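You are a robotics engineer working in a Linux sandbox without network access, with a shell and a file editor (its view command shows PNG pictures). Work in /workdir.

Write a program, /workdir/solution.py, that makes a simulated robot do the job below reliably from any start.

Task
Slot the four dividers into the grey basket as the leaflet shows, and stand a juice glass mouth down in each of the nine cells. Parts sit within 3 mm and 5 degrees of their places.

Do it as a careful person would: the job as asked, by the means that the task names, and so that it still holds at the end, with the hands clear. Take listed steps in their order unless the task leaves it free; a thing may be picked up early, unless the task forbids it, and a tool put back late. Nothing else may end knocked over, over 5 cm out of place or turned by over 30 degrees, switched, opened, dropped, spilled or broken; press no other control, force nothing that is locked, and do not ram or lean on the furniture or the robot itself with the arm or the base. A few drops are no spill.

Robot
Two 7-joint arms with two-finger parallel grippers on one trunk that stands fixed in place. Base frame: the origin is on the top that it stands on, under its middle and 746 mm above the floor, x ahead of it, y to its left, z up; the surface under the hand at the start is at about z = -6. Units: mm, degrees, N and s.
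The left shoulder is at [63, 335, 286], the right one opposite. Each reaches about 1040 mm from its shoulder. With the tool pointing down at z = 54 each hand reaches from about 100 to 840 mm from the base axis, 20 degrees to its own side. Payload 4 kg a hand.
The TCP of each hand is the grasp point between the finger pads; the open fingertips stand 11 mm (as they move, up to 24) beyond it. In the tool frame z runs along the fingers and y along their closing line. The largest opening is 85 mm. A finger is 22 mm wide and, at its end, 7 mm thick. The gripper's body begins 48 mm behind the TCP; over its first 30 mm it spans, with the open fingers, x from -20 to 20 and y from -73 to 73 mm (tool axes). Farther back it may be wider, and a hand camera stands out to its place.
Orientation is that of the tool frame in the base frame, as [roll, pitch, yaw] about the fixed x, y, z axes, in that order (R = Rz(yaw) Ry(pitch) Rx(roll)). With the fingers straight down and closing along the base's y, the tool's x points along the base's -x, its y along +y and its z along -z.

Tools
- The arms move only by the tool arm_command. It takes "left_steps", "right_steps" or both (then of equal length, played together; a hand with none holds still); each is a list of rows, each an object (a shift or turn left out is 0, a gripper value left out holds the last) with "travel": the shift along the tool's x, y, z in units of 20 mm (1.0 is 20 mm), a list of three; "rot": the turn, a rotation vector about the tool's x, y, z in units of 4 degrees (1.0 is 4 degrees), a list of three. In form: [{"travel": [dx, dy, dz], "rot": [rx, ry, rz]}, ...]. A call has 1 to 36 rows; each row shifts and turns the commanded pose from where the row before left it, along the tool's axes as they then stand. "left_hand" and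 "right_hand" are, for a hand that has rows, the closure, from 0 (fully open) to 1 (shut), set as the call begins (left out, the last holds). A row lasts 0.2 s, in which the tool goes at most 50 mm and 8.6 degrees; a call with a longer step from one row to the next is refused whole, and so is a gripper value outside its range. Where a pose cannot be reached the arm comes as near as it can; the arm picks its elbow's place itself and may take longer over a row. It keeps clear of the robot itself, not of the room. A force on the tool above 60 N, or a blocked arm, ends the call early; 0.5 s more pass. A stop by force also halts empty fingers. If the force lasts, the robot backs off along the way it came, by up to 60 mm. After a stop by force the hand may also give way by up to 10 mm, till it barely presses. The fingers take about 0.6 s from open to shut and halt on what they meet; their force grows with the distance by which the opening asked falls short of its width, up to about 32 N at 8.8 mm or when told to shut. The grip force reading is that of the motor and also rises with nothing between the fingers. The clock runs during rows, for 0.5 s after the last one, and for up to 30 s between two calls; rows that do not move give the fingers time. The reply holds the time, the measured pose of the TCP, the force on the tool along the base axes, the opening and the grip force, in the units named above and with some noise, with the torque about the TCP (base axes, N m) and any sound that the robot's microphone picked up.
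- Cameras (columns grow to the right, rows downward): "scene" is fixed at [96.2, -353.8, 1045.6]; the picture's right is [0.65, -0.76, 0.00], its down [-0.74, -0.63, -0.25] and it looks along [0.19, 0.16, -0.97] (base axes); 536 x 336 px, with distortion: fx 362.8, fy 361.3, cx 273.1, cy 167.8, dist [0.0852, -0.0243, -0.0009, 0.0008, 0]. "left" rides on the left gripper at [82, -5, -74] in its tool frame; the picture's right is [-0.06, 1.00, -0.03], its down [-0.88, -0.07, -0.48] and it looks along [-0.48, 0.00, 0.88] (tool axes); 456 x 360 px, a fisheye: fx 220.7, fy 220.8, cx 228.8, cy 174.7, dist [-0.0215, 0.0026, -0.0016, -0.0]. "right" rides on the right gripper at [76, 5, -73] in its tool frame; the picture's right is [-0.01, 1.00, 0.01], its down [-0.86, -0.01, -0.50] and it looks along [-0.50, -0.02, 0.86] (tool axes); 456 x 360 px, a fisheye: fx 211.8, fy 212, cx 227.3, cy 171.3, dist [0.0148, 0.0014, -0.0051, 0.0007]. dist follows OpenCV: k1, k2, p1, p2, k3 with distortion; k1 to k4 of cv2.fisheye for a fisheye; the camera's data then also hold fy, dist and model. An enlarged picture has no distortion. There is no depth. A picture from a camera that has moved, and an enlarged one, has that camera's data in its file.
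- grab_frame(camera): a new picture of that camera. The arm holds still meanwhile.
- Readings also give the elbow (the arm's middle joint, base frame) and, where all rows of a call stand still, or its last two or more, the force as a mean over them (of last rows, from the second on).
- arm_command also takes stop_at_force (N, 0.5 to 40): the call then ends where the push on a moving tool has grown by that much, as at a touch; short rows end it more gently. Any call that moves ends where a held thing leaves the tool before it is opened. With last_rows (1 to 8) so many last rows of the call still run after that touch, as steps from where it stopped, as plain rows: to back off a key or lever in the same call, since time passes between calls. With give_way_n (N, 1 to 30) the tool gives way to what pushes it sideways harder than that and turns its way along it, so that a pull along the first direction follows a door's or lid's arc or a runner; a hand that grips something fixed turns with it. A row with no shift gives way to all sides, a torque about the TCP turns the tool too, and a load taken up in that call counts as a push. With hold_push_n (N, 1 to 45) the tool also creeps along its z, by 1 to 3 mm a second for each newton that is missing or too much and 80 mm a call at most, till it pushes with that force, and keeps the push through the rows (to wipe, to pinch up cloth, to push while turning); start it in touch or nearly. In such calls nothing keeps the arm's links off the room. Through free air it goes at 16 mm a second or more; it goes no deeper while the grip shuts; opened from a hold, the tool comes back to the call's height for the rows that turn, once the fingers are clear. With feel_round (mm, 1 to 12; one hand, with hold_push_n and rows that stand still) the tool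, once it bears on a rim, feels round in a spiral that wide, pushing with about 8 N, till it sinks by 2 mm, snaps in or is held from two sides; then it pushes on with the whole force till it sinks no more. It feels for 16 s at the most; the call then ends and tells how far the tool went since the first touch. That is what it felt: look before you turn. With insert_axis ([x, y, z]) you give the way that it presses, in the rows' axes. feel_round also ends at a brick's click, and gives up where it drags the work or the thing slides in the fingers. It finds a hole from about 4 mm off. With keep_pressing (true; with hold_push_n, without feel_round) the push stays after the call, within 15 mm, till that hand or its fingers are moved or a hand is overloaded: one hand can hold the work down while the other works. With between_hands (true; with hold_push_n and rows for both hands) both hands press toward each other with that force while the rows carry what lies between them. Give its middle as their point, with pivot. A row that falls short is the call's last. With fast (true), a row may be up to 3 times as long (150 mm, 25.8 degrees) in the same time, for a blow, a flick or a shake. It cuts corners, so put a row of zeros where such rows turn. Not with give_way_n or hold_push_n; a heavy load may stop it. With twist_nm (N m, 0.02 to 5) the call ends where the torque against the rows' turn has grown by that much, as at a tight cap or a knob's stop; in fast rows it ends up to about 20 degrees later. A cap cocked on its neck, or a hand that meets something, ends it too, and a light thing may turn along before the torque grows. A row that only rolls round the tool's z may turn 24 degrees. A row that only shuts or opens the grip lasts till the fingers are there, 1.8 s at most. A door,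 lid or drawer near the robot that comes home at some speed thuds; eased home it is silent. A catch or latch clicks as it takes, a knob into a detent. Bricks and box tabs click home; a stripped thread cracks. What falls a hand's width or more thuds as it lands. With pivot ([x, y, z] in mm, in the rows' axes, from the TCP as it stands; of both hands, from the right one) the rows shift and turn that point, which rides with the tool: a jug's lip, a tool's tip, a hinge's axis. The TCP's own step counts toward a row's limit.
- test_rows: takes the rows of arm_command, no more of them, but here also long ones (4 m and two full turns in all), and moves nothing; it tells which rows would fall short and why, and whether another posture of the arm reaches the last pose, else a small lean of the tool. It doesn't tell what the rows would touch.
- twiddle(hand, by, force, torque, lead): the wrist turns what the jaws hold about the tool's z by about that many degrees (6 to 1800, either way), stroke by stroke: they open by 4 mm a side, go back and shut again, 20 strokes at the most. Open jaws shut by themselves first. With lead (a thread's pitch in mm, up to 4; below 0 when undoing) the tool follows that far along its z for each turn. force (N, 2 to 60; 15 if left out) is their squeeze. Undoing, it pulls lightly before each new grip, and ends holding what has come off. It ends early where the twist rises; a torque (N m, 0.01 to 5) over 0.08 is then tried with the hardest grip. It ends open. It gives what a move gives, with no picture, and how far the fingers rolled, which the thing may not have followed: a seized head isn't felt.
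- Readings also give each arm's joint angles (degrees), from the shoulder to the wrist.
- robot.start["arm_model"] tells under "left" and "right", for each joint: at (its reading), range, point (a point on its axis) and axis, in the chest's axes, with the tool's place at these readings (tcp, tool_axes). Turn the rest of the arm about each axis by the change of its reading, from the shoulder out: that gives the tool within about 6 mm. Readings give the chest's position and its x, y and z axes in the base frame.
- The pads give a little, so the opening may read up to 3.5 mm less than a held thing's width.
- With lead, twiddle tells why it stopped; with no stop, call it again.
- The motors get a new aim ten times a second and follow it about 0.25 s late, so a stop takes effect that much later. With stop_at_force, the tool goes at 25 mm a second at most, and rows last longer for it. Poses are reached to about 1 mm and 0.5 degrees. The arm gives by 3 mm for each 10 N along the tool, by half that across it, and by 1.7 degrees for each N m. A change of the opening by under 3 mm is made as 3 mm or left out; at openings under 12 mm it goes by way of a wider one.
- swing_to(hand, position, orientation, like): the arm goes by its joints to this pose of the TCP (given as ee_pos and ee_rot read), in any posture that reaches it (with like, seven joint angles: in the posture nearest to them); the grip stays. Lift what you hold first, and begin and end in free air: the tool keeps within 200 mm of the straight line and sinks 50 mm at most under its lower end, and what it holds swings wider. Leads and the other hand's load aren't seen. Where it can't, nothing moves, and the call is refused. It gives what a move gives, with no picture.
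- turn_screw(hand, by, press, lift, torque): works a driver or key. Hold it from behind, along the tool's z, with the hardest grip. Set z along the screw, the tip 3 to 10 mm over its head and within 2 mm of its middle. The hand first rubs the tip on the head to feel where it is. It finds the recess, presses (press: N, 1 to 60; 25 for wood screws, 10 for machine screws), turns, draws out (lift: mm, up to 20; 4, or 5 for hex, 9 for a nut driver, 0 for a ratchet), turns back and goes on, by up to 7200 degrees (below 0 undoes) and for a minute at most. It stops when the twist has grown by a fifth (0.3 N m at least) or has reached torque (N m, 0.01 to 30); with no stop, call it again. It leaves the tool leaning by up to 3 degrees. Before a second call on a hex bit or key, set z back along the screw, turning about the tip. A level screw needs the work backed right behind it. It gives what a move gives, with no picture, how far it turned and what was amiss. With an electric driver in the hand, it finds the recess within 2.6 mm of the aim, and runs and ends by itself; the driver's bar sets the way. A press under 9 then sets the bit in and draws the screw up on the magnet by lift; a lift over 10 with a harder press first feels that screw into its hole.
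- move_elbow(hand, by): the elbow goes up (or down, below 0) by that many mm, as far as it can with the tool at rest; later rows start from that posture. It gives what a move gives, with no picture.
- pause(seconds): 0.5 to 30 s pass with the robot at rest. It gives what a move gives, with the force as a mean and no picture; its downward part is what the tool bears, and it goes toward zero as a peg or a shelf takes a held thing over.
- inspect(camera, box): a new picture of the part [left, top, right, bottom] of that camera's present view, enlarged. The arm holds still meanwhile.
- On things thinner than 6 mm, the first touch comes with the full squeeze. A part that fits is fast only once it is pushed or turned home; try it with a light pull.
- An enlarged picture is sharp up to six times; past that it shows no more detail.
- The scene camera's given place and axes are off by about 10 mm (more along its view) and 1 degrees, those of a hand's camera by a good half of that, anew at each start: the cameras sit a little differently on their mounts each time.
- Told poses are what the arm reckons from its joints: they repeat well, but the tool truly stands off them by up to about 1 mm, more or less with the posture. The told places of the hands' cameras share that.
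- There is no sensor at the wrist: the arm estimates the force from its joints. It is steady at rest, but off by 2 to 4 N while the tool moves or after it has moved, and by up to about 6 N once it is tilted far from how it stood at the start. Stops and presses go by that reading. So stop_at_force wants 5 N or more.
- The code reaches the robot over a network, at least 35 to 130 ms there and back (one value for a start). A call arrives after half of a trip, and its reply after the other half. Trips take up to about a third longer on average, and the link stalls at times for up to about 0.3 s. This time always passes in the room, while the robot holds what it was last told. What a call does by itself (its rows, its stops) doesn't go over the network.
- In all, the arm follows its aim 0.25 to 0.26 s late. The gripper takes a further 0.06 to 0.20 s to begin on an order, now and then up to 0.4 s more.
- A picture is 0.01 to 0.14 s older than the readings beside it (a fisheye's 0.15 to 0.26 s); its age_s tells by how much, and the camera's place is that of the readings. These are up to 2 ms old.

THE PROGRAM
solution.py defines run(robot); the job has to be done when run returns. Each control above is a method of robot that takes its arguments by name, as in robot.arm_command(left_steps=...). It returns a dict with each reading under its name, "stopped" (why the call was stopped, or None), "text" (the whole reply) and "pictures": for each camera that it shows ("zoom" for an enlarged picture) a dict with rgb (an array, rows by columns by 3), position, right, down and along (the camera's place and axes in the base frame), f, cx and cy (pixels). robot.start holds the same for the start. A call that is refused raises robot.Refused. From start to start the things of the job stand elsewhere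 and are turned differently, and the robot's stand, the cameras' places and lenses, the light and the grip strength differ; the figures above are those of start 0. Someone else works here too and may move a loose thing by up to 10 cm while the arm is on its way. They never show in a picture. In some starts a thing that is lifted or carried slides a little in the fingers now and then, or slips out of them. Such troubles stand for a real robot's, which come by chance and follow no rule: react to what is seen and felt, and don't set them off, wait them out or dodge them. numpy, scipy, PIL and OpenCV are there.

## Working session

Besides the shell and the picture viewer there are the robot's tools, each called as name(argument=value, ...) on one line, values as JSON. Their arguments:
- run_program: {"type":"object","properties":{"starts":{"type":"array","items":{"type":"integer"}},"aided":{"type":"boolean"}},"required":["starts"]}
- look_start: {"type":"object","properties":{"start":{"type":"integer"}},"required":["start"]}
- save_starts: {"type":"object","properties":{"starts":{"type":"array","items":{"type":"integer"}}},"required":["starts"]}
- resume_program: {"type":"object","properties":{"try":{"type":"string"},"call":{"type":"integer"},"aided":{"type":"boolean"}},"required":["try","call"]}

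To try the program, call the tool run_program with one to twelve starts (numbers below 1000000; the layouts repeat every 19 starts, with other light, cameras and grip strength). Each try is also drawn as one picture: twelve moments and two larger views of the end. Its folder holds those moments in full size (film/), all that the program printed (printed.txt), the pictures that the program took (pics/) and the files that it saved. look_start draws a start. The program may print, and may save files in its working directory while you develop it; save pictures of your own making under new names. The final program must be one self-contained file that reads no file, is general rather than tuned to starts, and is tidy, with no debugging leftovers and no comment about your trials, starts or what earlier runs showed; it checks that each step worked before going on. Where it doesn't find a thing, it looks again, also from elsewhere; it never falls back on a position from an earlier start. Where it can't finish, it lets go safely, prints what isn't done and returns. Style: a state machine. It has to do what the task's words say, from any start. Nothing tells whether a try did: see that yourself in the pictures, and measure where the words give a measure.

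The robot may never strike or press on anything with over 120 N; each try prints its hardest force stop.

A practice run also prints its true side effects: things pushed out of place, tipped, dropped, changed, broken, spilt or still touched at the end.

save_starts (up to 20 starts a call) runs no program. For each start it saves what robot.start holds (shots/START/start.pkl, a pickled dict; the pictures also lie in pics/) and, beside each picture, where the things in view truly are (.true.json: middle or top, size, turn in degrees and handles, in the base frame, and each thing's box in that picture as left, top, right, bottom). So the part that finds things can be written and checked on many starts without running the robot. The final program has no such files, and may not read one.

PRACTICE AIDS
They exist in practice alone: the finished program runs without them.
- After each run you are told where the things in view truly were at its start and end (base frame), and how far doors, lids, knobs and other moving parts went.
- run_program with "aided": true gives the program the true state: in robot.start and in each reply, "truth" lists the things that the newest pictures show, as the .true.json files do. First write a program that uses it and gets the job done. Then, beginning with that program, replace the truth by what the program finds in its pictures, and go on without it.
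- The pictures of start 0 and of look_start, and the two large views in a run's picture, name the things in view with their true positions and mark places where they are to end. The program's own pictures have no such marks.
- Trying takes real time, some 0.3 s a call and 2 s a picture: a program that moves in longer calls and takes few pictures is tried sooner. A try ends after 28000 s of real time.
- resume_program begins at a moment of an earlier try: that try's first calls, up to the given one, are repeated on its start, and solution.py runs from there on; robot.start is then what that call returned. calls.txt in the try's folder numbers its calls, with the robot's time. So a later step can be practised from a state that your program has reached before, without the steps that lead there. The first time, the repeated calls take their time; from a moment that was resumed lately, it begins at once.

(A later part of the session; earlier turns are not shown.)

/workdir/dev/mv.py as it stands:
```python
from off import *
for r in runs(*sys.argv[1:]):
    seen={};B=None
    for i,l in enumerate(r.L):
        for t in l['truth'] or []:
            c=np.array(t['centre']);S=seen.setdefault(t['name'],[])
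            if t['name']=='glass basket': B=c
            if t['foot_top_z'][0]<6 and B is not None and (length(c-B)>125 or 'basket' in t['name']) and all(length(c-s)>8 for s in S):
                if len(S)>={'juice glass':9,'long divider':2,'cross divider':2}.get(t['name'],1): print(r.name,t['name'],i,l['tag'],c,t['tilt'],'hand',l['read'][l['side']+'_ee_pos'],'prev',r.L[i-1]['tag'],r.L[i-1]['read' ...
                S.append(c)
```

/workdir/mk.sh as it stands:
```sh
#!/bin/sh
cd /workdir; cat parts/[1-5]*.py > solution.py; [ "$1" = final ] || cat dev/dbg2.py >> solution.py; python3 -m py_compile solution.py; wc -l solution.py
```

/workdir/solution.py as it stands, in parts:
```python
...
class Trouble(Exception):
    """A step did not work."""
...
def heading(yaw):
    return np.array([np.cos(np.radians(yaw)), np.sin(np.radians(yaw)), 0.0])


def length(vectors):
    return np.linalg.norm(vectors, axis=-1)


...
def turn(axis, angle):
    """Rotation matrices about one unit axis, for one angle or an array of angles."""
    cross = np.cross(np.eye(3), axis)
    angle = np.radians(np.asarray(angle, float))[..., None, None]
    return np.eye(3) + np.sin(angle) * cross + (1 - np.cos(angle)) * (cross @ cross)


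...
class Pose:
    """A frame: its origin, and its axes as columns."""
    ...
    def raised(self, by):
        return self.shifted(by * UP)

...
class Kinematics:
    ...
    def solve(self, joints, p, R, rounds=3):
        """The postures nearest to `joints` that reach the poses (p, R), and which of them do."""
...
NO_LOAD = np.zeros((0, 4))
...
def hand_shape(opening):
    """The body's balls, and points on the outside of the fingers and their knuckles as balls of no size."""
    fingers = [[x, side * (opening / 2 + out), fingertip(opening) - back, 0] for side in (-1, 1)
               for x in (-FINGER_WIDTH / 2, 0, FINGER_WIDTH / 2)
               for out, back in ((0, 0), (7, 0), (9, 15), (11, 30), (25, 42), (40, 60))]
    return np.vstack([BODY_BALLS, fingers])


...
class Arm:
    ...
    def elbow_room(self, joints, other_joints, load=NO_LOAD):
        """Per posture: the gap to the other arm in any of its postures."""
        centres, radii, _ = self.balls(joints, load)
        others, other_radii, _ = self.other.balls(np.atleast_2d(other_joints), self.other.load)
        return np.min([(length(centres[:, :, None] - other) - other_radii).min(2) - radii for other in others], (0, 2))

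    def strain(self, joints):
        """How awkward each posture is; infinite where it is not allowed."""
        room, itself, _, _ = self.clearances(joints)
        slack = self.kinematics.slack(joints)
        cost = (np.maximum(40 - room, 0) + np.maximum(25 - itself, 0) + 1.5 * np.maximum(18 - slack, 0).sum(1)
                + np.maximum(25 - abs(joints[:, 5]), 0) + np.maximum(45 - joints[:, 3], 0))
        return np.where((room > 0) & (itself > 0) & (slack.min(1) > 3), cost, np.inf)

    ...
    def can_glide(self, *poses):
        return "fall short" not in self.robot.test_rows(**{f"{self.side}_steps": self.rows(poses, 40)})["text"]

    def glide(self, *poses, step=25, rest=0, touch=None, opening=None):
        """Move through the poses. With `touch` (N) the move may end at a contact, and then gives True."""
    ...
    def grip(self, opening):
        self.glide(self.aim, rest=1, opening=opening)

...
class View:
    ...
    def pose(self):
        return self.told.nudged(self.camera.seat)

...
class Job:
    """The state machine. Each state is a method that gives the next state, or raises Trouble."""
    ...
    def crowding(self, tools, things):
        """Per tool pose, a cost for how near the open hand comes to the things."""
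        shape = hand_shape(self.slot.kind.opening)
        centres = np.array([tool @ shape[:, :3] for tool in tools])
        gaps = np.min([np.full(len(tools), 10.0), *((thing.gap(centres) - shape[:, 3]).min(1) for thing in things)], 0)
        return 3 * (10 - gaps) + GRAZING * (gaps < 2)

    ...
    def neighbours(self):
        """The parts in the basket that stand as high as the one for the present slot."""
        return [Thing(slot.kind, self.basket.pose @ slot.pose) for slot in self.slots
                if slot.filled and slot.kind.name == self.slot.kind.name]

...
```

View /workdir/runs/020_start47/film.png

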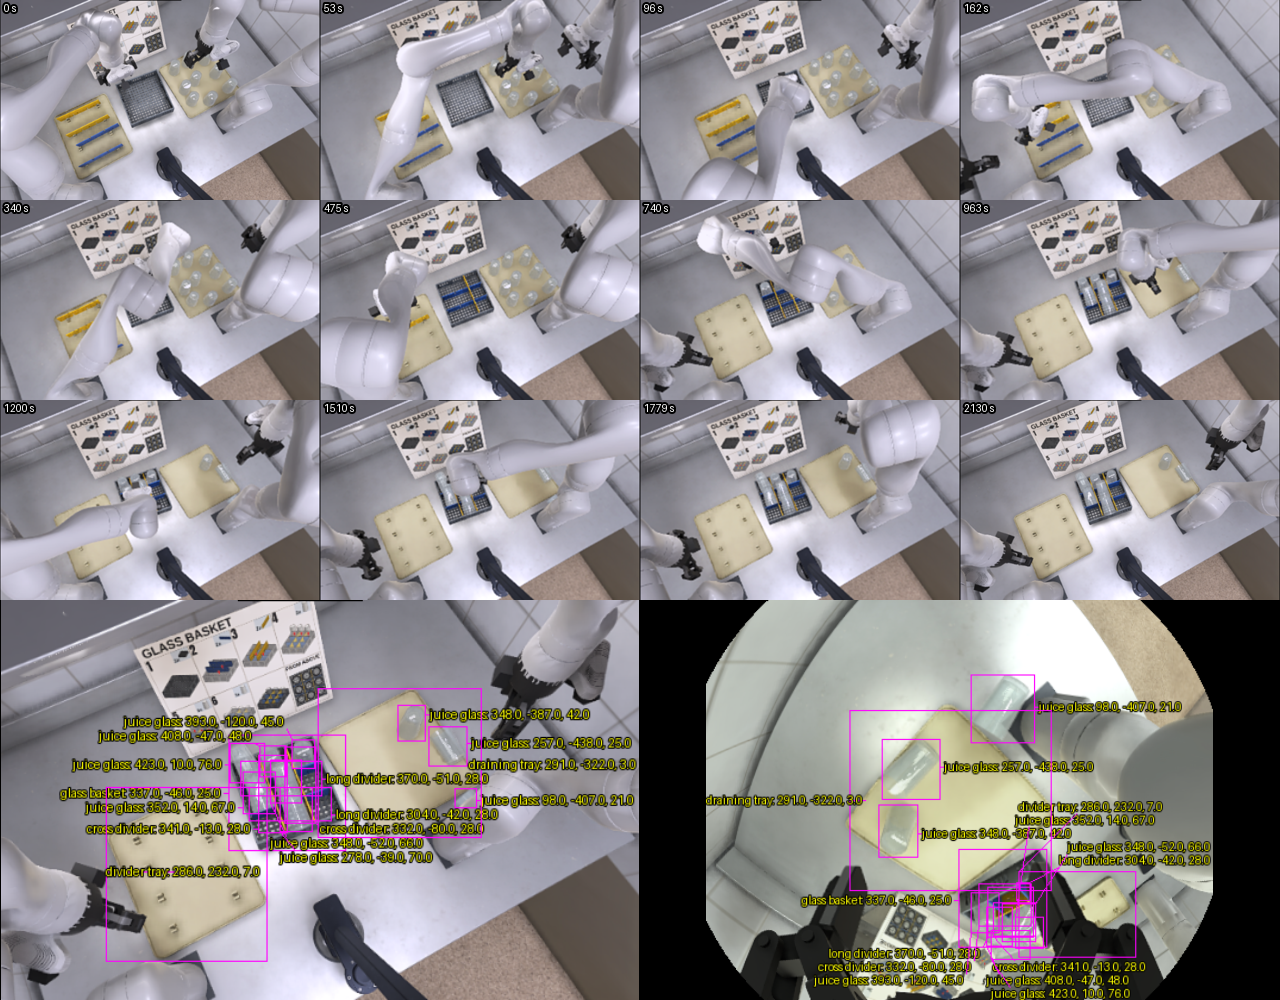

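```bash
cd /workdir && cat > dev/tip.py <<'E'

EXTRA=None;TIPS=[3];_rng=np.random.default_rng(1)
_cal=Job.calibrate
def _c(s):
    r=_cal(s)
    for x in s.slots[:4]: x.filled=True
    return r
Job.calibrate=_c
_car=Job.carry
def _k(s):
    if s.slot is s.slots[-1] and TIPS[0]:
        TIPS[0]-=1;a=s.arm;a.glide(a.aim.raised(22),step=8)
        p=np.mean(s.glass_spots,0)+[*_rng.uniform(-35,35,2),0];p[2]=a.aim.p[2];t=Pose(p,a.aim.R)
        C=[Pose(p,turn(heading(y),42)@a.aim.R) for y in _rng.permutation(range(0,360,20))]
        for c in C:
            q=a.joints[None]
            for f in np.linspace(.1,1,8): q,ok=a.kinematics.solve(q,(a.aim.p+(p-a.aim.p)*f)[None],(Rotation.from_rotvec(Rotation.from_matrix(c.R@a.aim.R.T).as_rotvec()*f).as_matrix()@a.aim.R)[None])
            sh=hand_shape(85)
            if ok[0] and a.strain(q)[0]<40 and s.crowding([c],[s.basket,*s.neighbours()])[0]<1 and ((c@sh[:,:3])[:,2]-sh[:,3]).min()>s.bench+20 and a.elbow_room(q,a.other.joints)[0]>20 and a.can_glide(c): break
        else: return _car(s)
        a.glide(c);a.grip(85);a.load=NO_LOAD;a.glide(c.raised(70),t.raised(80));raise Trouble('TIPPED')
    return _car(s)
Job.carry=_k
_t0=_true
def _true(th,T):
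    if not isinstance(th.kind,FallenGlass): return _t0(th,T)
    c=th.pose@[0,0,-th.kind.height/2];t=min([t for t in T or [] if t['name']=='juice glass'],key=lambda t:length(c-t['centre']),default=None)
    return t and 'FALLEN err %s tilt %d/%d'%((c-t['centre'])@th.pose.R,np.degrees(np.arccos(-th.pose.R[2,2])),t['tilt'])
E
./mk.sh && cat dev/tip.py >> solution.py
```

```text
1583 solution.py
```

run_program(starts=[38,43,50,55], aided=true)

```text
start 38: the program crashed; ended at 686 s after 395 calls; force stops 0; side effects: none; picture: runs/021_start38/film.png
truly, at the start (base frame, mm): glass basket middle [272.0, -268.0, 20.0], turned -99.0 degrees; long divider middle [219.0, -513.0, 21.0], turned 101.0 degrees; long divider middle [287.0, -518.0, 21.0], turned 103.0 degrees; cross divider middle [355.0, -523.0, 21.0], turned 85.0 degrees; cross divider middle [423.0, -529.0, 21.0], turned 86.0 degrees; juice glass middle [477.0, 162.0, 37.0], turned -80.0 degrees; juice glass middle [449.0, 71.0, 37.0], turned -132.0 degrees; juice glass middle [474.0, 8.0, 37.0], turned 46.0 degrees; juice glass middle [403.0, 152.0, 37.0], turned 144.0 degrees; juice glass middle [382.0, 74.0, 37.0], turned 167.0 degrees; juice glass middle [399.0, -4.0, 37.0], turned -142.0 degrees; juice glass middle [322.0, 140.0, 37.0], turned -59.0 degrees; juice glass middle [292.0, 77.0, 37.0], turned -32.0 degrees; juice glass middle [312.0, 0.0, 37.0], turned -147.0 degrees; draining tray middle [388.0, 68.0, 0.0], turned -89.0 degrees; divider tray middle [321.0, -521.0, 3.0], turned -94.0 degrees
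truly, at the end (base frame, mm): glass basket middle [272.0, -268.0, 20.0], turned -99.0 degrees; long divider middle [219.0, -513.0, 21.0], turned 101.0 degrees; long divider middle [287.0, -518.0, 21.0], turned 103.0 degrees; cross divider middle [355.0, -523.0, 21.0], turned 85.0 degrees; cross divider middle [423.0, -529.0, 21.0], turned 86.0 degrees; juice glass middle [324.0, -338.0, 39.0], turned 136.0 degrees; juice glass middle [343.0, -216.0, 39.0], turned -119.0 degrees; juice glass middle [333.0, -277.0, 39.0], turned -8.0 degrees; juice glass middle [263.0, -329.0, 39.0], turned 68.0 degrees; juice glass middle [282.0, -207.0, 39.0], turned 112.0 degrees; juice glass middle [272.0, -268.0, 39.0], turned 142.0 degrees; juice glass middle [202.0, -319.0, 39.0], turned -158.0 degrees; juice glass middle [448.0, 146.0, 21.0], turned -119.0 degrees; juice glass middle [212.0, -259.0, 39.0], turned 160.0 degrees; draining tray middle [388.0, 68.0, 0.0], turned -89.0 degrees; divider tray middle [321.0, -521.0, 3.0], turned -94.0 degrees
call 98 grasp: the fingers met something beside the juice glass
carry: TIPPED
Traceback (most recent call last):
  File "solution.py", line 1576, in run
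    JOB.run()
    ~~~~~~~^^
  File "solution.py", line 1136, in run
    state = getattr(self, state.name.lower())()
  File "solution.py", line 1553, in g
    try: r=f(s)
           ~^^^
  File "solution.py", line 1375, in confirm
    seen = match(kind, frame, self.study(*kind.details(frame)), kind.loose_span)
  File "solution.py", line 1547, in match
    MATCH.append(dict(tag=SPY.tag,who=who,kind=kind.name,pose=(pose.p,pose.R),got=(th.pose.p,th.pose.R),fit=th.fit,views=[v.ix for v in views],span=list(span),basket=(JOB.basket.pose.p,JOB.basket.pose.R),slot=JOB.slots.index(JOB.slot) if JOB.slot else None))
                                                                                                                                                                                                                 ~~~~~~~~~~~~~~~^^^^^^^^^^
ValueError: Slot(name='near left glass', kind=<<run_path>.Glass object at 0x7f539a1f9be0>, pose=Pose(p=array([ 68. , 356.2,  29.1]), R=array([[ 1. , -0.2,  0. ],
       [ 0.2,  1. ,  0. ],
       [ 0. ,  0. ,  1. ]])), tries=0, filled=False) is not in list

start 43: the program crashed; ended at 803 s after 443 calls; force stops 0; side effects: none; picture: runs/021_start43/film.png
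truly, at the start (base frame, mm): glass basket middle [264.0, -64.0, 26.0], turned -97.0 degrees; long divider middle [228.0, 252.0, 27.0], turned -70.0 degrees; long divider middle [295.0, 255.0, 27.0], turned 87.0 degrees; cross divider middle [367.0, 251.0, 27.0], turned 87.0 degrees; cross divider middle [440.0, 247.0, 27.0], turned 87.0 degrees; juice glass middle [405.0, -269.0, 44.0], turned 121.0 degrees; juice glass middle [394.0, -344.0, 44.0], turned 144.0 degrees; juice glass middle [362.0, -407.0, 44.0], turned 65.0 degrees; juice glass middle [315.0, -232.0, 44.0], turned -9.0 degrees; juice glass middle [291.0, -299.0, 44.0], turned 38.0 degrees; juice glass middle [263.0, -390.0, 44.0], turned 140.0 degrees; juice glass middle [231.0, -224.0, 44.0], turned 92.0 degrees; juice glass middle [181.0, -298.0, 44.0], turned -176.0 degrees; juice glass middle [171.0, -390.0, 44.0], turned 39.0 degrees; draining tray middle [286.0, -326.0, 4.0], turned -100.0 degrees; glass basket leaflet middle [629.0, -117.0, 124.0], turned -104.0 degrees
truly, at the end (base frame, mm): glass basket middle [264.0, -64.0, 26.0], turned -97.0 degrees; long divider middle [228.0, 252.0, 27.0], turned -70.0 degrees; long divider middle [295.0, 255.0, 27.0], turned 87.0 degrees; cross divider middle [367.0, 251.0, 27.0], turned 87.0 degrees; cross divider middle [440.0, 247.0, 27.0], turned 87.0 degrees; juice glass middle [321.0, -138.0, 46.0], turned 91.0 degrees; juice glass middle [329.0, -73.0, 46.0], turned 159.0 degrees; juice glass middle [338.0, -7.0, 46.0], turned 125.0 degrees; juice glass middle [255.0, -129.0, 46.0], turned 6.0 degrees; juice glass middle [264.0, -64.0, 46.0], turned 143.0 degrees; juice glass middle [272.0, 2.0, 46.0], turned -94.0 degrees; juice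 glass middle [190.0, -121.0, 46.0], turned 85.0 degrees; juice glass middle [198.0, -56.0, 46.0], turned 176.0 degrees; juice glass middle [192.0, -241.0, 26.0], turned -142.0 degrees; draining tray middle [286.0, -326.0, 4.0], turned -100.0 degrees
call 98 carry: the juice glass slides in the fingers
call 273 carry: the juice glass slides in the fingers
carry: TIPPED
Traceback (most recent call last):
  File "solution.py", line 1576, in run
    JOB.run()
    ~~~~~~~^^
  File "solution.py", line 1136, in run
    state = getattr(self, state.name.lower())()
  File "solution.py", line 1553, in g
    try: r=f(s)
           ~^^^
  File "solution.py", line 1375, in confirm
    seen = match(kind, frame, self.study(*kind.details(frame)), kind.loose_span)
  File "solution.py", line 1547, in match
    MATCH.append(dict(tag=SPY.tag,who=who,kind=kind.name,pose=(pose.p,pose.R),got=(th.pose.p,th.pose.R),fit=th.fit,views=[v.ix for v in views],span=list(span),basket=(JOB.basket.pose.p,JOB.basket.pose.R),slot=JOB.slots.index(JOB.slot) if JOB.slot else None))
                                                                                                                                                                                                                 ~~~~~~~~~~~~~~~^^^^^^^^^^
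ValueError: Slot(name='near left glass', kind=<<run_path>.Glass object at 0x7f5548dfdbe0>, pose=Pose(p=array([  54.6, -246.5,   30.1]), R=array([[ 1. , -0.1,  0. ],
       [ 0.1,  1. ,  0. ],
       [ 0. ,  0. ,  1. ]])), tries=0, filled=False) is not in list

start 50: the program crashed; ended at 656 s after 387 calls; force stops 0; side effects: none; picture: runs/021_start50/film.png
truly, at the start (base frame, mm): glass basket middle [352.0, -19.0, 21.0], turned -83.0 degrees; long divider middle [301.0, 257.0, 22.0], turned 117.0 degrees; long divider middle [474.0, 347.0, 22.0], turned 117.0 degrees; cross divider middle [358.0, 287.0, 22.0], turned 117.0 degrees; cross divider middle [416.0, 317.0, 22.0], turned 117.0 degrees; juice glass middle [502.0, -195.0, 37.0], turned -49.0 degrees; juice glass middle [507.0, -288.0, 37.0], turned 59.0 degrees; juice glass middle [524.0, -365.0, 37.0], turned -175.0 degrees; juice glass middle [396.0, -236.0, 37.0], turned -115.0 degrees; juice glass middle [430.0, -298.0, 37.0], turned 177.0 degrees; juice glass middle [442.0, -383.0, 37.0], turned 102.0 degrees; juice glass middle [309.0, -236.0, 37.0], turned -138.0 degrees; juice glass middle [321.0, -299.0, 37.0], turned 68.0 degrees; juice glass middle [345.0, -381.0, 37.0], turned -1.0 degrees; draining tray middle [410.0, -304.0, 2.0], turned -85.0 degrees; glass basket leaflet middle [694.0, 19.0, 120.0], turned -83.0 degrees
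truly, at the end (base frame, mm): glass basket middle [352.0, -19.0, 21.0], turned -83.0 degrees; long divider middle [301.0, 257.0, 22.0], turned 117.0 degrees; long divider middle [474.0, 347.0, 22.0], turned 117.0 degrees; cross divider middle [358.0, 287.0, 22.0], turned 117.0 degrees; cross divider middle [416.0, 317.0, 22.0], turned 117.0 degrees; juice glass middle [403.0, 47.0, 39.0], turned 25.0 degrees; juice glass middle [410.0, -12.0, 39.0], turned 134.0 degrees; juice glass middle [418.0, -70.0, 39.0], turned -78.0 degrees; juice glass middle [344.0, 40.0, 39.0], turned -85.0 degrees; juice glass middle [352.0, -18.0, 39.0], turned -108.0 degrees; juice glass middle [361.0, -77.0, 39.0], turned 176.0 degrees; juice glass middle [449.0, -241.0, 22.0], turned 142.0 degrees; juice glass middle [294.0, -27.0, 39.0], turned 165.0 degrees; juice glass middle [301.0, -86.0, 39.0], turned 7.0 degrees; draining tray middle [410.0, -304.0, 2.0], turned -85.0 degrees; glass basket leaflet middle [694.0, 19.0, 120.0], turned -83.0 degrees
carry: TIPPED
Traceback (most recent call last):
  File "solution.py", line 1576, in run
    JOB.run()
    ~~~~~~~^^
  File "solution.py", line 1136, in run
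    state = getattr(self, state.name.lower())()
  File "solution.py", line 1553, in g
    try: r=f(s)
           ~^^^
  File "solution.py", line 1375, in confirm
    seen = match(kind, frame, self.study(*kind.details(frame)), kind.loose_span)
  File "solution.py", line 1547, in match
    MATCH.append(dict(tag=SPY.tag,who=who,kind=kind.name,pose=(pose.p,pose.R),got=(th.pose.p,th.pose.R),fit=th.fit,views=[v.ix for v in views],span=list(span),basket=(JOB.basket.pose.p,JOB.basket.pose.R),slot=JOB.slots.index(JOB.slot) if JOB.slot else None))
                                                                                                                                                                                                                 ~~~~~~~~~~~~~~~^^^^^^^^^^
ValueError: Slot(name='near left glass', kind=<<run_path>.Glass object at 0x7f09ee5f9be0>, pose=Pose(p=array([  32.2, -285.4,   26.5]), R=array([[ 1. ,  0.1,  0. ],
       [-0.1,  1. ,  0. ],
       [ 0. ,  0. ,  1. ]])), tries=0, filled=False) is not in list

start 55: the program crashed; ended at 708 s after 415 calls; force stops 0; side effects: none; picture: runs/021_start55/film.png
truly, at the start (base frame, mm): glass basket middle [334.0, -70.0, 24.0], turned -100.0 degrees; long divider middle [406.0, -380.0, 25.0], turned 61.0 degrees; long divider middle [334.0, -387.0, 25.0], turned 92.0 degrees; cross divider middle [251.0, -370.0, 25.0], turned 101.0 degrees; cross divider middle [161.0, -372.0, 25.0], turned -99.0 degrees; juice glass middle [428.0, 274.0, 42.0], turned 2.0 degrees; juice glass middle [411.0, 209.0, 42.0], turned 89.0 degrees; juice glass middle [423.0, 114.0, 42.0], turned 153.0 degrees; juice glass middle [336.0, 300.0, 42.0], turned -160.0 degrees; juice glass middle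 [340.0, 198.0, 42.0], turned -115.0 degrees; juice glass middle [327.0, 129.0, 42.0], turned -43.0 degrees; juice glass middle [233.0, 316.0, 42.0], turned 30.0 degrees; juice glass middle [232.0, 219.0, 42.0], turned 87.0 degrees; juice glass middle [248.0, 102.0, 42.0], turned -56.0 degrees; draining tray middle [329.0, 203.0, 2.0], turned -93.0 degrees; glass basket leaflet middle [615.0, -50.0, 122.0], turned -98.0 degrees
truly, at the end (base frame, mm): glass basket middle [334.0, -70.0, 24.0], turned -100.0 degrees; long divider middle [406.0, -380.0, 25.0], turned 61.0 degrees; long divider middle [334.0, -387.0, 25.0], turned 92.0 degrees; cross divider middle [251.0, -370.0, 25.0], turned 101.0 degrees; cross divider middle [161.0, -372.0, 25.0], turned -99.0 degrees; juice glass middle [389.0, -147.0, 44.0], turned -52.0 degrees; juice glass middle [411.0, -16.0, 44.0], turned 58.0 degrees; juice glass middle [399.0, -83.0, 44.0], turned 121.0 degrees; juice glass middle [333.0, -71.0, 44.0], turned 78.0 degrees; juice glass middle [322.0, -136.0, 44.0], turned -170.0 degrees; juice glass middle [344.0, -5.0, 44.0], turned -75.0 degrees; juice glass middle [326.0, 215.0, 24.0], turned 15.0 degrees; juice glass middle [268.0, -60.0, 44.0], turned 32.0 degrees; juice glass middle [257.0, -125.0, 44.0], turned -88.0 degrees; draining tray middle [329.0, 203.0, 2.0], turned -93.0 degrees; divider tray middle [297.0, -383.0, 6.0], turned 84.0 degrees
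carry: TIPPED
Traceback (most recent call last):
  File "solution.py", line 1576, in run
    JOB.run()
    ~~~~~~~^^
  File "solution.py", line 1136, in run
    state = getattr(self, state.name.lower())()
  File "solution.py", line 1553, in g
    try: r=f(s)
           ~^^^
  File "solution.py", line 1375, in confirm
    seen = match(kind, frame, self.study(*kind.details(frame)), kind.loose_span)
  File "solution.py", line 1547, in match
    MATCH.append(dict(tag=SPY.tag,who=who,kind=kind.name,pose=(pose.p,pose.R),got=(th.pose.p,th.pose.R),fit=th.fit,views=[v.ix for v in views],span=list(span),basket=(JOB.basket.pose.p,JOB.basket.pose.R),slot=JOB.slots.index(JOB.slot) if JOB.slot else None))
                                                                                                                                                                                                                 ~~~~~~~~~~~~~~~^^^^^^^^^^
ValueError: Slot(name='near left glass', kind=<<run_path>.Glass object at 0x7f05f6bf5be0>, pose=Pose(p=array([-49.6, 272.8,  30.9]), R=array([[ 1. , -0.2,  0. ],
       [ 0.2,  1. ,  0. ],
       [ 0. ,  0. ,  1. ]])), tries=0, filled=False) is not in list
```

```bash
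cd /workdir && sed -i 's/slot=JOB.slots.index(JOB.slot) if JOB.slot else None/slot=[x.name for x in JOB.slots].index(JOB.slot.name) if JOB.slot else None/' dev/dbg2.py; grep -B12 -A4 "TROUBLE grasp" runs/021_start38/trace.txt | grep -v " pic "| cut -c1-170; grep -B4 -A4 "TROUBLE carry the" runs/021_start43/trace.txt | cut -c1-150; for r in runs/021*; do grep "LOOSE" $r/trace.txt | tail -n +3 | cut -c1-200;  tail -9 $r/trace.txt | grep "#" | cut -c1-170; done; python3 dev/mv.py '021_start38'
```

```text
   # STATE confirm far right glass cpu 99 mem 210
91 arm_c left t 242.8 [475.  165.2 139.9] [-180.   -24.2  -45.1] F [-0.1 -1.5  0.8] w 85.1 T [17  9  1]
92 arm_c left t 243.6 [475.1 165.1 139.8] [-179.9  -24.2  -45.1] F [-0.2 -1.1  0.8] w 85.1 T [12  8  0]
   # MATCH confirm confirm juice_glass d [-0.5 -0.6 -1.4] [0. 0. 0.] fit 0.96 shown 1.0 err [-0.9  0.2 -2.1] 0.0
   # STATE grasp far right glass cpu 99 mem 210
95 arm_c left t 245.1 [474.8 164.6 106.1] [-179.9  -24.2  -45.1] F [0.1 1.2 1.9] w 57.3 T [-16   6 -11]
96 arm_c left t 245.9 [474.9 164.4 106.5] [-179.9  -24.2  -45.1] F [0.2 1.2 1.9] w 57.3 T [-16   8 -11]
   # MATCH grasp grasp juice_glass d [2.5 2.  0. ] [0. 0. 0.] fit 0.31 shown 1.0 err [-24.6  26.9  -2.1] 0.0
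98 arm_c left t 247.8 [474.9 164.6  91.8] [179.9 -24.3 -45.1] F [-0.4  1.8  2.5] w 57.6 T [-14 -16  -8] stopped in row 6 (left hand): the force on the tool changed by as 
   # TROUBLE grasp the fingers met something beside the juice glass high None
   # STATE recover far right glass cpu 100 mem 210
99 arm_c left t 248.8 [474.8 164.6  91.7] [-180.   -24.2  -45.1] F [-0.3  1.8  2.7] w 57.6 T [-13 -15  -8]
100 arm_c left t 250.4 [474.8 164.1 156.3] [-179.9  -24.2  -45.1] F [-1.  -0.6 -0.3] w 57.3 T [-14 -22   0]
101 arm_c left t 251.8 [474.9 164.2 156.2] [-179.9  -24.2  -45.1] F [-1.  -0.6 -0.3] w 85.1 T [-14 -24   2]
96 arm_c right t 241.7 [ 405.6 -267.4   80.3] [-180.   -34.1  -67.5] F [-1.3  0.  -0.5] w 60.2 T [-3 -4 37]
97 arm_c right t 243.4 [ 405.4 -267.3   80.7] [-180.   -34.1  -67.5] F [-2.6 -0.7 -0.8] w 45.4 T [  1 -21  46]
   # STATE carry far right glass cpu 94 mem 217
98 arm_c right t 245.3 [ 405.8 -267.5  105.9] [180.  -34.  -67.5] F [-1.9  0.9 -1.8] w 41.3 T [-14 -26  26]
   # TROUBLE carry the juice glass slides in the fingers high None
   # STATE recover far right glass cpu 94 mem 217
99 arm_c right t 246.4 [ 405.5 -267.6  104.7] [179.9 -34.  -67.5] F [-3.1  0.   0.4] w 41.3 T [ -5 -21  28] stopped in row 3 (right hand): the force o
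100 arm_c right t 247.6 [ 405.5 -267.6  104.6] [179.9 -34.1 -67.5] F [-2.3  0.3 -0.6] w 57.9 T [ -4 -23  28]
101 arm_c right t 249.1 [ 405.4 -267.2  169.9] [180.  -34.  -67.5] F [-0.9  0.3 -1.2] w 57.9 T [-15 -12  23]
--
271 arm_c right t 502.1 [ 263.4 -390.4   81.1] [-179.9  -24.1  179.9] F [ 1.  -2.2  3.7] w 59.2 T [ 34 -22   9]
272 arm_c right t 503.9 [ 263.6 -390.3   81.3] [-179.9  -24.   179.9] F [ 0.2 -2.   4. ] w 45.4 T [ 32 -26   5]
   # STATE carry middle left glass cpu 155 mem 224
273 arm_c right t 505.3 [ 263.7 -391.8  107.1] [-179.6  -24.   179.9] F [ 1.3 -2.5  3.6] w 40.0 T [45 -3 -8]
   # TROUBLE carry the juice glass slides in the fingers high 24.3
   # STATE recover middle left glass cpu 155 mem 224
274 arm_c right t 506.3 [ 263.5 -390.6  107. ] [ 179.9  -24.2 -180. ] F [ 0.4 -1.5  0.8] w 39.7 T [39 -8 -8] stopped in row 2 (right hand): the force 
275 arm_c right t 507.5 [ 263.5 -390.6  106.9] [ 179.9  -24.2 -180. ] F [ 0.4 -1.1  0.6] w 57.6 T [41 -7 -9]
276 arm_c right t 509.0 [ 263.7 -390.2  172. ] [ 180.   -23.9 -179.9] F [-0.2 -0.3  1.8] w 57.9 T [ 5 -4 -1]
   # LOOSE 9 j [309   1  73] f0.50; j [396  -3  74] f0.53; j [448  72  74] f0.49; j [477 127  74] f0.46; j [381  75  75] f0.50; j [402 153  74] f0.42; j [321 141  75] f0.41; j [471   8  73] f0.32; j [
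   # LOOSE 1 j [481 128  20] f0.49;
   # PLAN left [480.5 128.5  19.5] 150 lean 58 [-10.3   0.  -16.9]
   # STATE confirm near left glass cpu 197 mem 290
   # MATCH confirm confirm juice_glass d [ 1.2 -0.3 -0. ] [-0.7  1.2 -0. ] fit 0.91 shown 1.0 FALLEN err [ 0.7 -0.  -1.5] tilt 86/86
   # LOOSE 4 j [ 231 -224   83] f0.67; j [ 181 -298   83] f0.67; j [ 262 -392   83] f0.67; j [ 171 -390   83] f0.56;
   # LOOSE 1 j [ 166 -212   23] f0.65;
   # PLAN left [ 165.8 -211.9   22.8] -48 lean 66 [-10.7   0.  -20.1]
   # STATE confirm near left glass cpu 260 mem 292
   # MATCH confirm confirm juice_glass d [-1.5  1.3 -0.1] [-0.3 -1.4 -0. ] fit 0.95 shown 1.0 FALLEN err [-0.7  0.7 -1.7] tilt 86/86
   # PLAN right [ 438.2 -205.8   19.1] -72 lean -50 [ -9.5  -0.  -14.3]
   # STATE confirm near left glass cpu 193 mem 275
   # MATCH confirm confirm juice_glass d [-1.8  0.1  0.5] [ 0.4 -0.8 -0. ] fit 0.76 shown 1.0 FALLEN err [-1.2 -0.6  0.8] tilt 86/86
   # LOOSE 1 j [338 176  21] f0.68;
   # PLAN left [338.4 176.1  20.8] 107 lean -50 [ -8.9  -0.  -17.9]
   # STATE confirm near left glass cpu 213 mem 281
   # MATCH confirm confirm juice_glass d [-2.5  0.9  0.4] [-0.1 -1.8  0. ] fit 0.76 shown 1.0 FALLEN err [-1.6  0.9 -0.2] tilt 86/86
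021_38 juice glass 40 grasp [478. 126.  37.] 180 hand [474.9, 164.4, 106.5] prev confirm [475.1, 165.1, 139.8]
021_38 juice glass 126 search [448. 146.  21.] 86 hand [387.8, 143.5, 215.4] prev grasp [290.9, 78.7, 103.3]
```

```bash
cd /workdir && for k in juice_glass long_divider cross_divider; do grep -h "MATCH grasp grasp $k" runs/01[89]*/trace.txt runs/021*/trace.txt | sed 's/.*fit \([0-9.]*\) shown \([0-9.]*\) err \(.*\)/\1 \2 \3/' | sort -n | head -9 | tr '\n' ';'; echo; done;  for k in juice_glass long_divider cross_divider; do grep -h "MATCH confirm confirm $k" runs/01[89]*/trace.txt runs/021*/trace.txt | grep -v FALLEN| sed 's/.*fit \([0-9.]*\) shown \([0-9.]*\) err \(.*\)/\1 \2 \3/' | sort -n | head -9 | tr '\n' ';'; echo; done; ./mk.sh && cat dev/tip.py >> solution.py
```

```text
   # MATCH grasp grasp juice_glass d [0.1 0.2 0. ] [0. 0. 0.] fit 0.71 shown 1.0 ;0.06 1.0 [75.9 31.3 -2.8] 0.0;0.11 1.0 [-50.  -47.6  -0.6] 0.0;0.19 1.0 [13.3 54.2 -2.5] 0.0;0.31 1.0 [-24.6  26.9  -2.1] 0.0;0.55 1.0 [ 1.7 -0.5 -2.6] 0.0;0.60 1.0 [ 1.6 -0.6 -2.9] 0.0;0.62 1.0 [ 0.5 -0.3 -2.2] 0.0;0.62 1.0 [ 0.6  1.3 -1.3] 0.0;
0.60 0.9 [-0.2  0.8 -0.2] -0.3;0.63 0.8 [-0.6  0.3 -0. ] 0.2;0.70 0.8 [-0.7  0.7  0.3] -0.3;0.78 0.8 [ 0.8 -1.1 -0.4] 0.5;0.86 0.7 [-0.8  0.7  0.3] -0.5;0.87 1.0 [ 0.5  0.8 -0. ] -0.6;0.92 0.9 [-0.7  0.8  0.7] 0.2;0.93 0.8 [-0.3 -0.9  0.1] -0.1;0.93 1.0 [-0.3  0.4 -0.4] -0.4;
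0.78 1.0 [-0.4  0.4 -1.6] 0.2;0.79 1.0 [ 0.  -1.1 -0.2] 0.1;0.80 0.9 [-0.6 -0.3 -2. ] 0.0;0.87 1.0 [-0.5 -0.5 -1.7] -0.0;0.91 0.9 [-0.4  0.2 -1.6] 0.2;0.91 1.0 [ 1.3 -0.1 -2.6] 0.4;0.91 1.0 [-0.1  0.3 -1.3] 0.2;0.93 0.8 [ 0.   0.7 -2.7] 0.5;0.93 0.8 [-0.7  1.1 -3.2] 0.3;
   # MATCH confirm confirm juice_glass d [0.4 0.6 0.7] [0. 0. 0.] fit 0.98 shown 1.0 ;0.08 1.0 [64.9  8.2 -4.2] 0.0;0.15 1.0 [ 51.8 -62.4   0.7] 0.0;0.15 1.0 [-9.3 72.1  3.9] 0.0;0.16 1.0 [59.  37.6 -6.6] 0.0;0.21 1.0 [45.5 47.5 -2.1] 0.0;0.73 1.0 [-0.2 -1.8 -1.9] 0.0;0.79 1.0 [-0.1  0.9 -2.8] 0.0;0.79 1.0 [-0.8 -1.  -1.7] 0.0;
0.70 0.6 [ 0.3  0.3 -0.2] -0.3;0.70 0.6 [ 0.8 -1.1 -0.4] 0.5;0.70 0.6 [-0.6  0.4  0.3] -0.5;0.71 0.6 [ 0.2 -0.9  0.1] -0.1;0.72 0.6 [ 0.3 -0.7 -0.4] 0.5;0.73 0.6 [-0.4  0.3  0.3] -0.3;0.74 0.6 [ 0.1 -0.1  0.7] -0.6;0.74 0.6 [-0.3 -0.4  0.1] 0.4;0.74 0.6 [0.1 0.2 0.7] 0.2;
0.77 0.6 [-0.5  0.5 -1.6] 0.3;0.83 0.6 [-0.3  0.2 -1.6] 0.2;0.85 0.6 [ 0.1  0.  -1.3] 0.3;0.85 0.6 [ 0.2  0.  -1.3] 0.2;0.85 0.6 [-0.4  0.3 -1.8] -0.7;0.87 0.6 [-0.4  0.1 -1.6] 0.2;0.89 0.6 [-1.   0.8 -1.6] 0.1;0.91 0.6 [-1.   1.  -1.4] 0.0;0.95 0.6 [-0.2  0.2 -2.7] 0.5;
1583 solution.py
```

run_program(starts=[38,43,50,55], aided=true)

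```text
start 38: the program ran to its end; ended at 851 s after 512 calls; force stops 0; side effects: none; picture: runs/022_start38/film.png
truly, at the start (base frame, mm): glass basket middle [272.0, -268.0, 20.0], turned -99.0 degrees; long divider middle [219.0, -513.0, 21.0], turned 101.0 degrees; long divider middle [287.0, -518.0, 21.0], turned 103.0 degrees; cross divider middle [355.0, -523.0, 21.0], turned 85.0 degrees; cross divider middle [423.0, -529.0, 21.0], turned 86.0 degrees; juice glass middle [477.0, 162.0, 37.0], turned -80.0 degrees; juice glass middle [449.0, 71.0, 37.0], turned -132.0 degrees; juice glass middle [474.0, 8.0, 37.0], turned 46.0 degrees; juice glass middle [403.0, 152.0, 37.0], turned 144.0 degrees; juice glass middle [382.0, 74.0, 37.0], turned 167.0 degrees; juice glass middle [399.0, -4.0, 37.0], turned -142.0 degrees; juice glass middle [322.0, 140.0, 37.0], turned -59.0 degrees; juice glass middle [292.0, 77.0, 37.0], turned -32.0 degrees; juice glass middle [312.0, 0.0, 37.0], turned -147.0 degrees; draining tray middle [388.0, 68.0, 0.0], turned -89.0 degrees; divider tray middle [321.0, -521.0, 3.0], turned -94.0 degrees
truly, at the end (base frame, mm): 
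call 304 confirm: the juice glass is not where it was
carry: TIPPED
carry: TIPPED
carry: TIPPED
Done: all dividers and glasses are in their places.

start 43: the program ran to its end; ended at 781 s after 445 calls; force stops 0; side effects: none; picture: runs/022_start43/film.png
truly, at the start (base frame, mm): glass basket middle [264.0, -64.0, 26.0], turned -97.0 degrees; long divider middle [228.0, 252.0, 27.0], turned -70.0 degrees; long divider middle [295.0, 255.0, 27.0], turned 87.0 degrees; cross divider middle [367.0, 251.0, 27.0], turned 87.0 degrees; cross divider middle [440.0, 247.0, 27.0], turned 87.0 degrees; juice glass middle [405.0, -269.0, 44.0], turned 121.0 degrees; juice glass middle [394.0, -344.0, 44.0], turned 144.0 degrees; juice glass middle [362.0, -407.0, 44.0], turned 65.0 degrees; juice glass middle [315.0, -232.0, 44.0], turned -9.0 degrees; juice glass middle [291.0, -299.0, 44.0], turned 38.0 degrees; juice glass middle [263.0, -390.0, 44.0], turned 140.0 degrees; juice glass middle [231.0, -224.0, 44.0], turned 92.0 degrees; juice glass middle [181.0, -298.0, 44.0], turned -176.0 degrees; juice glass middle [171.0, -390.0, 44.0], turned 39.0 degrees; draining tray middle [286.0, -326.0, 4.0], turned -100.0 degrees; glass basket leaflet middle [629.0, -117.0, 124.0], turned -104.0 degrees
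truly, at the end (base frame, mm): 
call 213 carry: the juice glass slides in the fingers
carry: TIPPED
Done: all dividers and glasses are in their places.

start 50: the program ran to its end; ended at 910 s after 533 calls; force stops 0; side effects: none; picture: runs/022_start50/film.png
truly, at the start (base frame, mm): glass basket middle [352.0, -19.0, 21.0], turned -83.0 degrees; long divider middle [301.0, 257.0, 22.0], turned 117.0 degrees; long divider middle [474.0, 347.0, 22.0], turned 117.0 degrees; cross divider middle [358.0, 287.0, 22.0], turned 117.0 degrees; cross divider middle [416.0, 317.0, 22.0], turned 117.0 degrees; juice glass middle [502.0, -195.0, 37.0], turned -49.0 degrees; juice glass middle [507.0, -288.0, 37.0], turned 59.0 degrees; juice glass middle [524.0, -365.0, 37.0], turned -175.0 degrees; juice glass middle [396.0, -236.0, 37.0], turned -115.0 degrees; juice glass middle [430.0, -298.0, 37.0], turned 177.0 degrees; juice glass middle [442.0, -383.0, 37.0], turned 102.0 degrees; juice glass middle [309.0, -236.0, 37.0], turned -138.0 degrees; juice glass middle [321.0, -299.0, 37.0], turned 68.0 degrees; juice glass middle [345.0, -381.0, 37.0], turned -1.0 degrees; draining tray middle [410.0, -304.0, 2.0], turned -85.0 degrees; glass basket leaflet middle [694.0, 19.0, 120.0], turned -83.0 degrees
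truly, at the end (base frame, mm): 
carry: TIPPED
carry: TIPPED
carry: TIPPED
Done: all dividers and glasses are in their places.

start 55: the program ran to its end; ended at 1058 s after 608 calls; force stops 0; side effects: none; picture: runs/022_start55/film.png
truly, at the start (base frame, mm): glass basket middle [334.0, -70.0, 24.0], turned -100.0 degrees; long divider middle [406.0, -380.0, 25.0], turned 61.0 degrees; long divider middle [334.0, -387.0, 25.0], turned 92.0 degrees; cross divider middle [251.0, -370.0, 25.0], turned 101.0 degrees; cross divider middle [161.0, -372.0, 25.0], turned -99.0 degrees; juice glass middle [428.0, 274.0, 42.0], turned 2.0 degrees; juice glass middle [411.0, 209.0, 42.0], turned 89.0 degrees; juice glass middle [423.0, 114.0, 42.0], turned 153.0 degrees; juice glass middle [336.0, 300.0, 42.0], turned -160.0 degrees; juice glass middle [340.0, 198.0, 42.0], turned -115.0 degrees; juice glass middle [327.0, 129.0, 42.0], turned -43.0 degrees; juice glass middle [233.0, 316.0, 42.0], turned 30.0 degrees; juice glass middle [232.0, 219.0, 42.0], turned 87.0 degrees; juice glass middle [248.0, 102.0, 42.0], turned -56.0 degrees; draining tray middle [329.0, 203.0, 2.0], turned -93.0 degrees; glass basket leaflet middle [615.0, -50.0, 122.0], turned -98.0 degrees
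truly, at the end (base frame, mm): glass basket middle [334.0, -70.0, 24.0], turned -100.0 degrees; long divider middle [406.0, -380.0, 25.0], turned 61.0 degrees; long divider middle [334.0, -387.0, 25.0], turned 92.0 degrees; cross divider middle [251.0, -370.0, 25.0], turned 101.0 degrees; cross divider middle [161.0, -372.0, 25.0], turned -99.0 degrees; juice glass middle [388.0, -148.0, 44.0], turned -52.0 degrees; juice glass middle [411.0, -16.0, 44.0], turned 80.0 degrees; juice glass middle [400.0, -82.0, 44.0], turned 143.0 degrees; juice glass middle [333.0, -71.0, 44.0], turned 78.0 degrees; juice glass middle [322.0, -137.0, 44.0], turned 169.0 degrees; juice glass middle [344.0, -4.0, 44.0], turned -74.0 degrees; juice glass middle [268.0, -60.0, 44.0], turned -70.0 degrees; juice glass middle [279.0, 6.0, 44.0], turned 161.0 degrees; juice glass middle [257.0, -126.0, 44.0], turned -88.0 degrees; divider tray middle [297.0, -383.0, 6.0], turned 84.0 degrees; draining tray middle [329.0, 203.0, 2.0], turned -93.0 degrees
call 236 grasp: the juice glass is not under the fingers
carry: TIPPED
carry: TIPPED
carry: TIPPED
Done: all dividers and glasses are in their places.
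```

```bash
cd /workdir && for r in runs/022*; do echo $r; sed -n '/TIPPED/,$p' $r/trace.txt | grep -A1 "PLAN\|MATCH confirm\|STATE stand\|LOOSE\|REFUSED\|MATCH grasp.*FALLEN" | grep -v "STATE\|^--\|grasp.*err.* 0.0$" | grep "#\|stopped" | sed 's/MATCH [a-z]* //; s/juice_glass//; s/ F \[.*\] w/ w/; s/ T \[.*//' | cut -c1-130; done; grep -h "STATE stand" -A2 runs/022_start55/trace.txt | cut -c1-200
```

```text
runs/022_start38
runs/022_start43
runs/022_start50
runs/022_start55
   # STATE stand near left glass cpu 239 mem 290
454 arm_c left t 780.4 [311.1 202.6  71. ] [ 180.    49.9 -112.4] F [ 0.2 -1.4 -2.6] w 47.1 T [ 25 -20   3]
455 arm_c left t 781.8 [311.2 202.2  65.9] [-179.9   49.8 -112.3] F [ 0.2 -2.7 -0.5] w 47.1 T [14 -4 -9] stopped in row 4 (left hand): the force on the tool changed by as much as was asked; the comman
--
   # STATE stand near left glass cpu 290 mem 300
509 arm_c left t 886.1 [311.6 202.2  71.2] [-179.8   50.1 -112.3] F [ 1.3 -1.4 -2.9] w 48.3 T [36 10 10]
510 arm_c left t 887.5 [311.4 202.5  65.6] [-179.7   50.1 -112.2] F [ 0.9 -1.2 -1.6] w 48.3 T [14 -6 -2] stopped in row 4 (left hand): the force on the tool changed by as much as was asked; the comman
--
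   # STATE stand near left glass cpu 348 mem 326
564 arm_c left t 991.2 [312.5 203.7  72. ] [ 179.9   50.  -112.7] F [ 2.8 -1.4 -1.9] w 48.3 T [ 7 30 19]
565 arm_c left t 992.6 [311.4 203.1  65.8] [-180.    49.8 -112.7] F [ 1.4 -2.1 -1. ] w 48.3 T [17  5 22] stopped in row 4 (left hand): the force on the tool changed by as much as was asked; the comman
```

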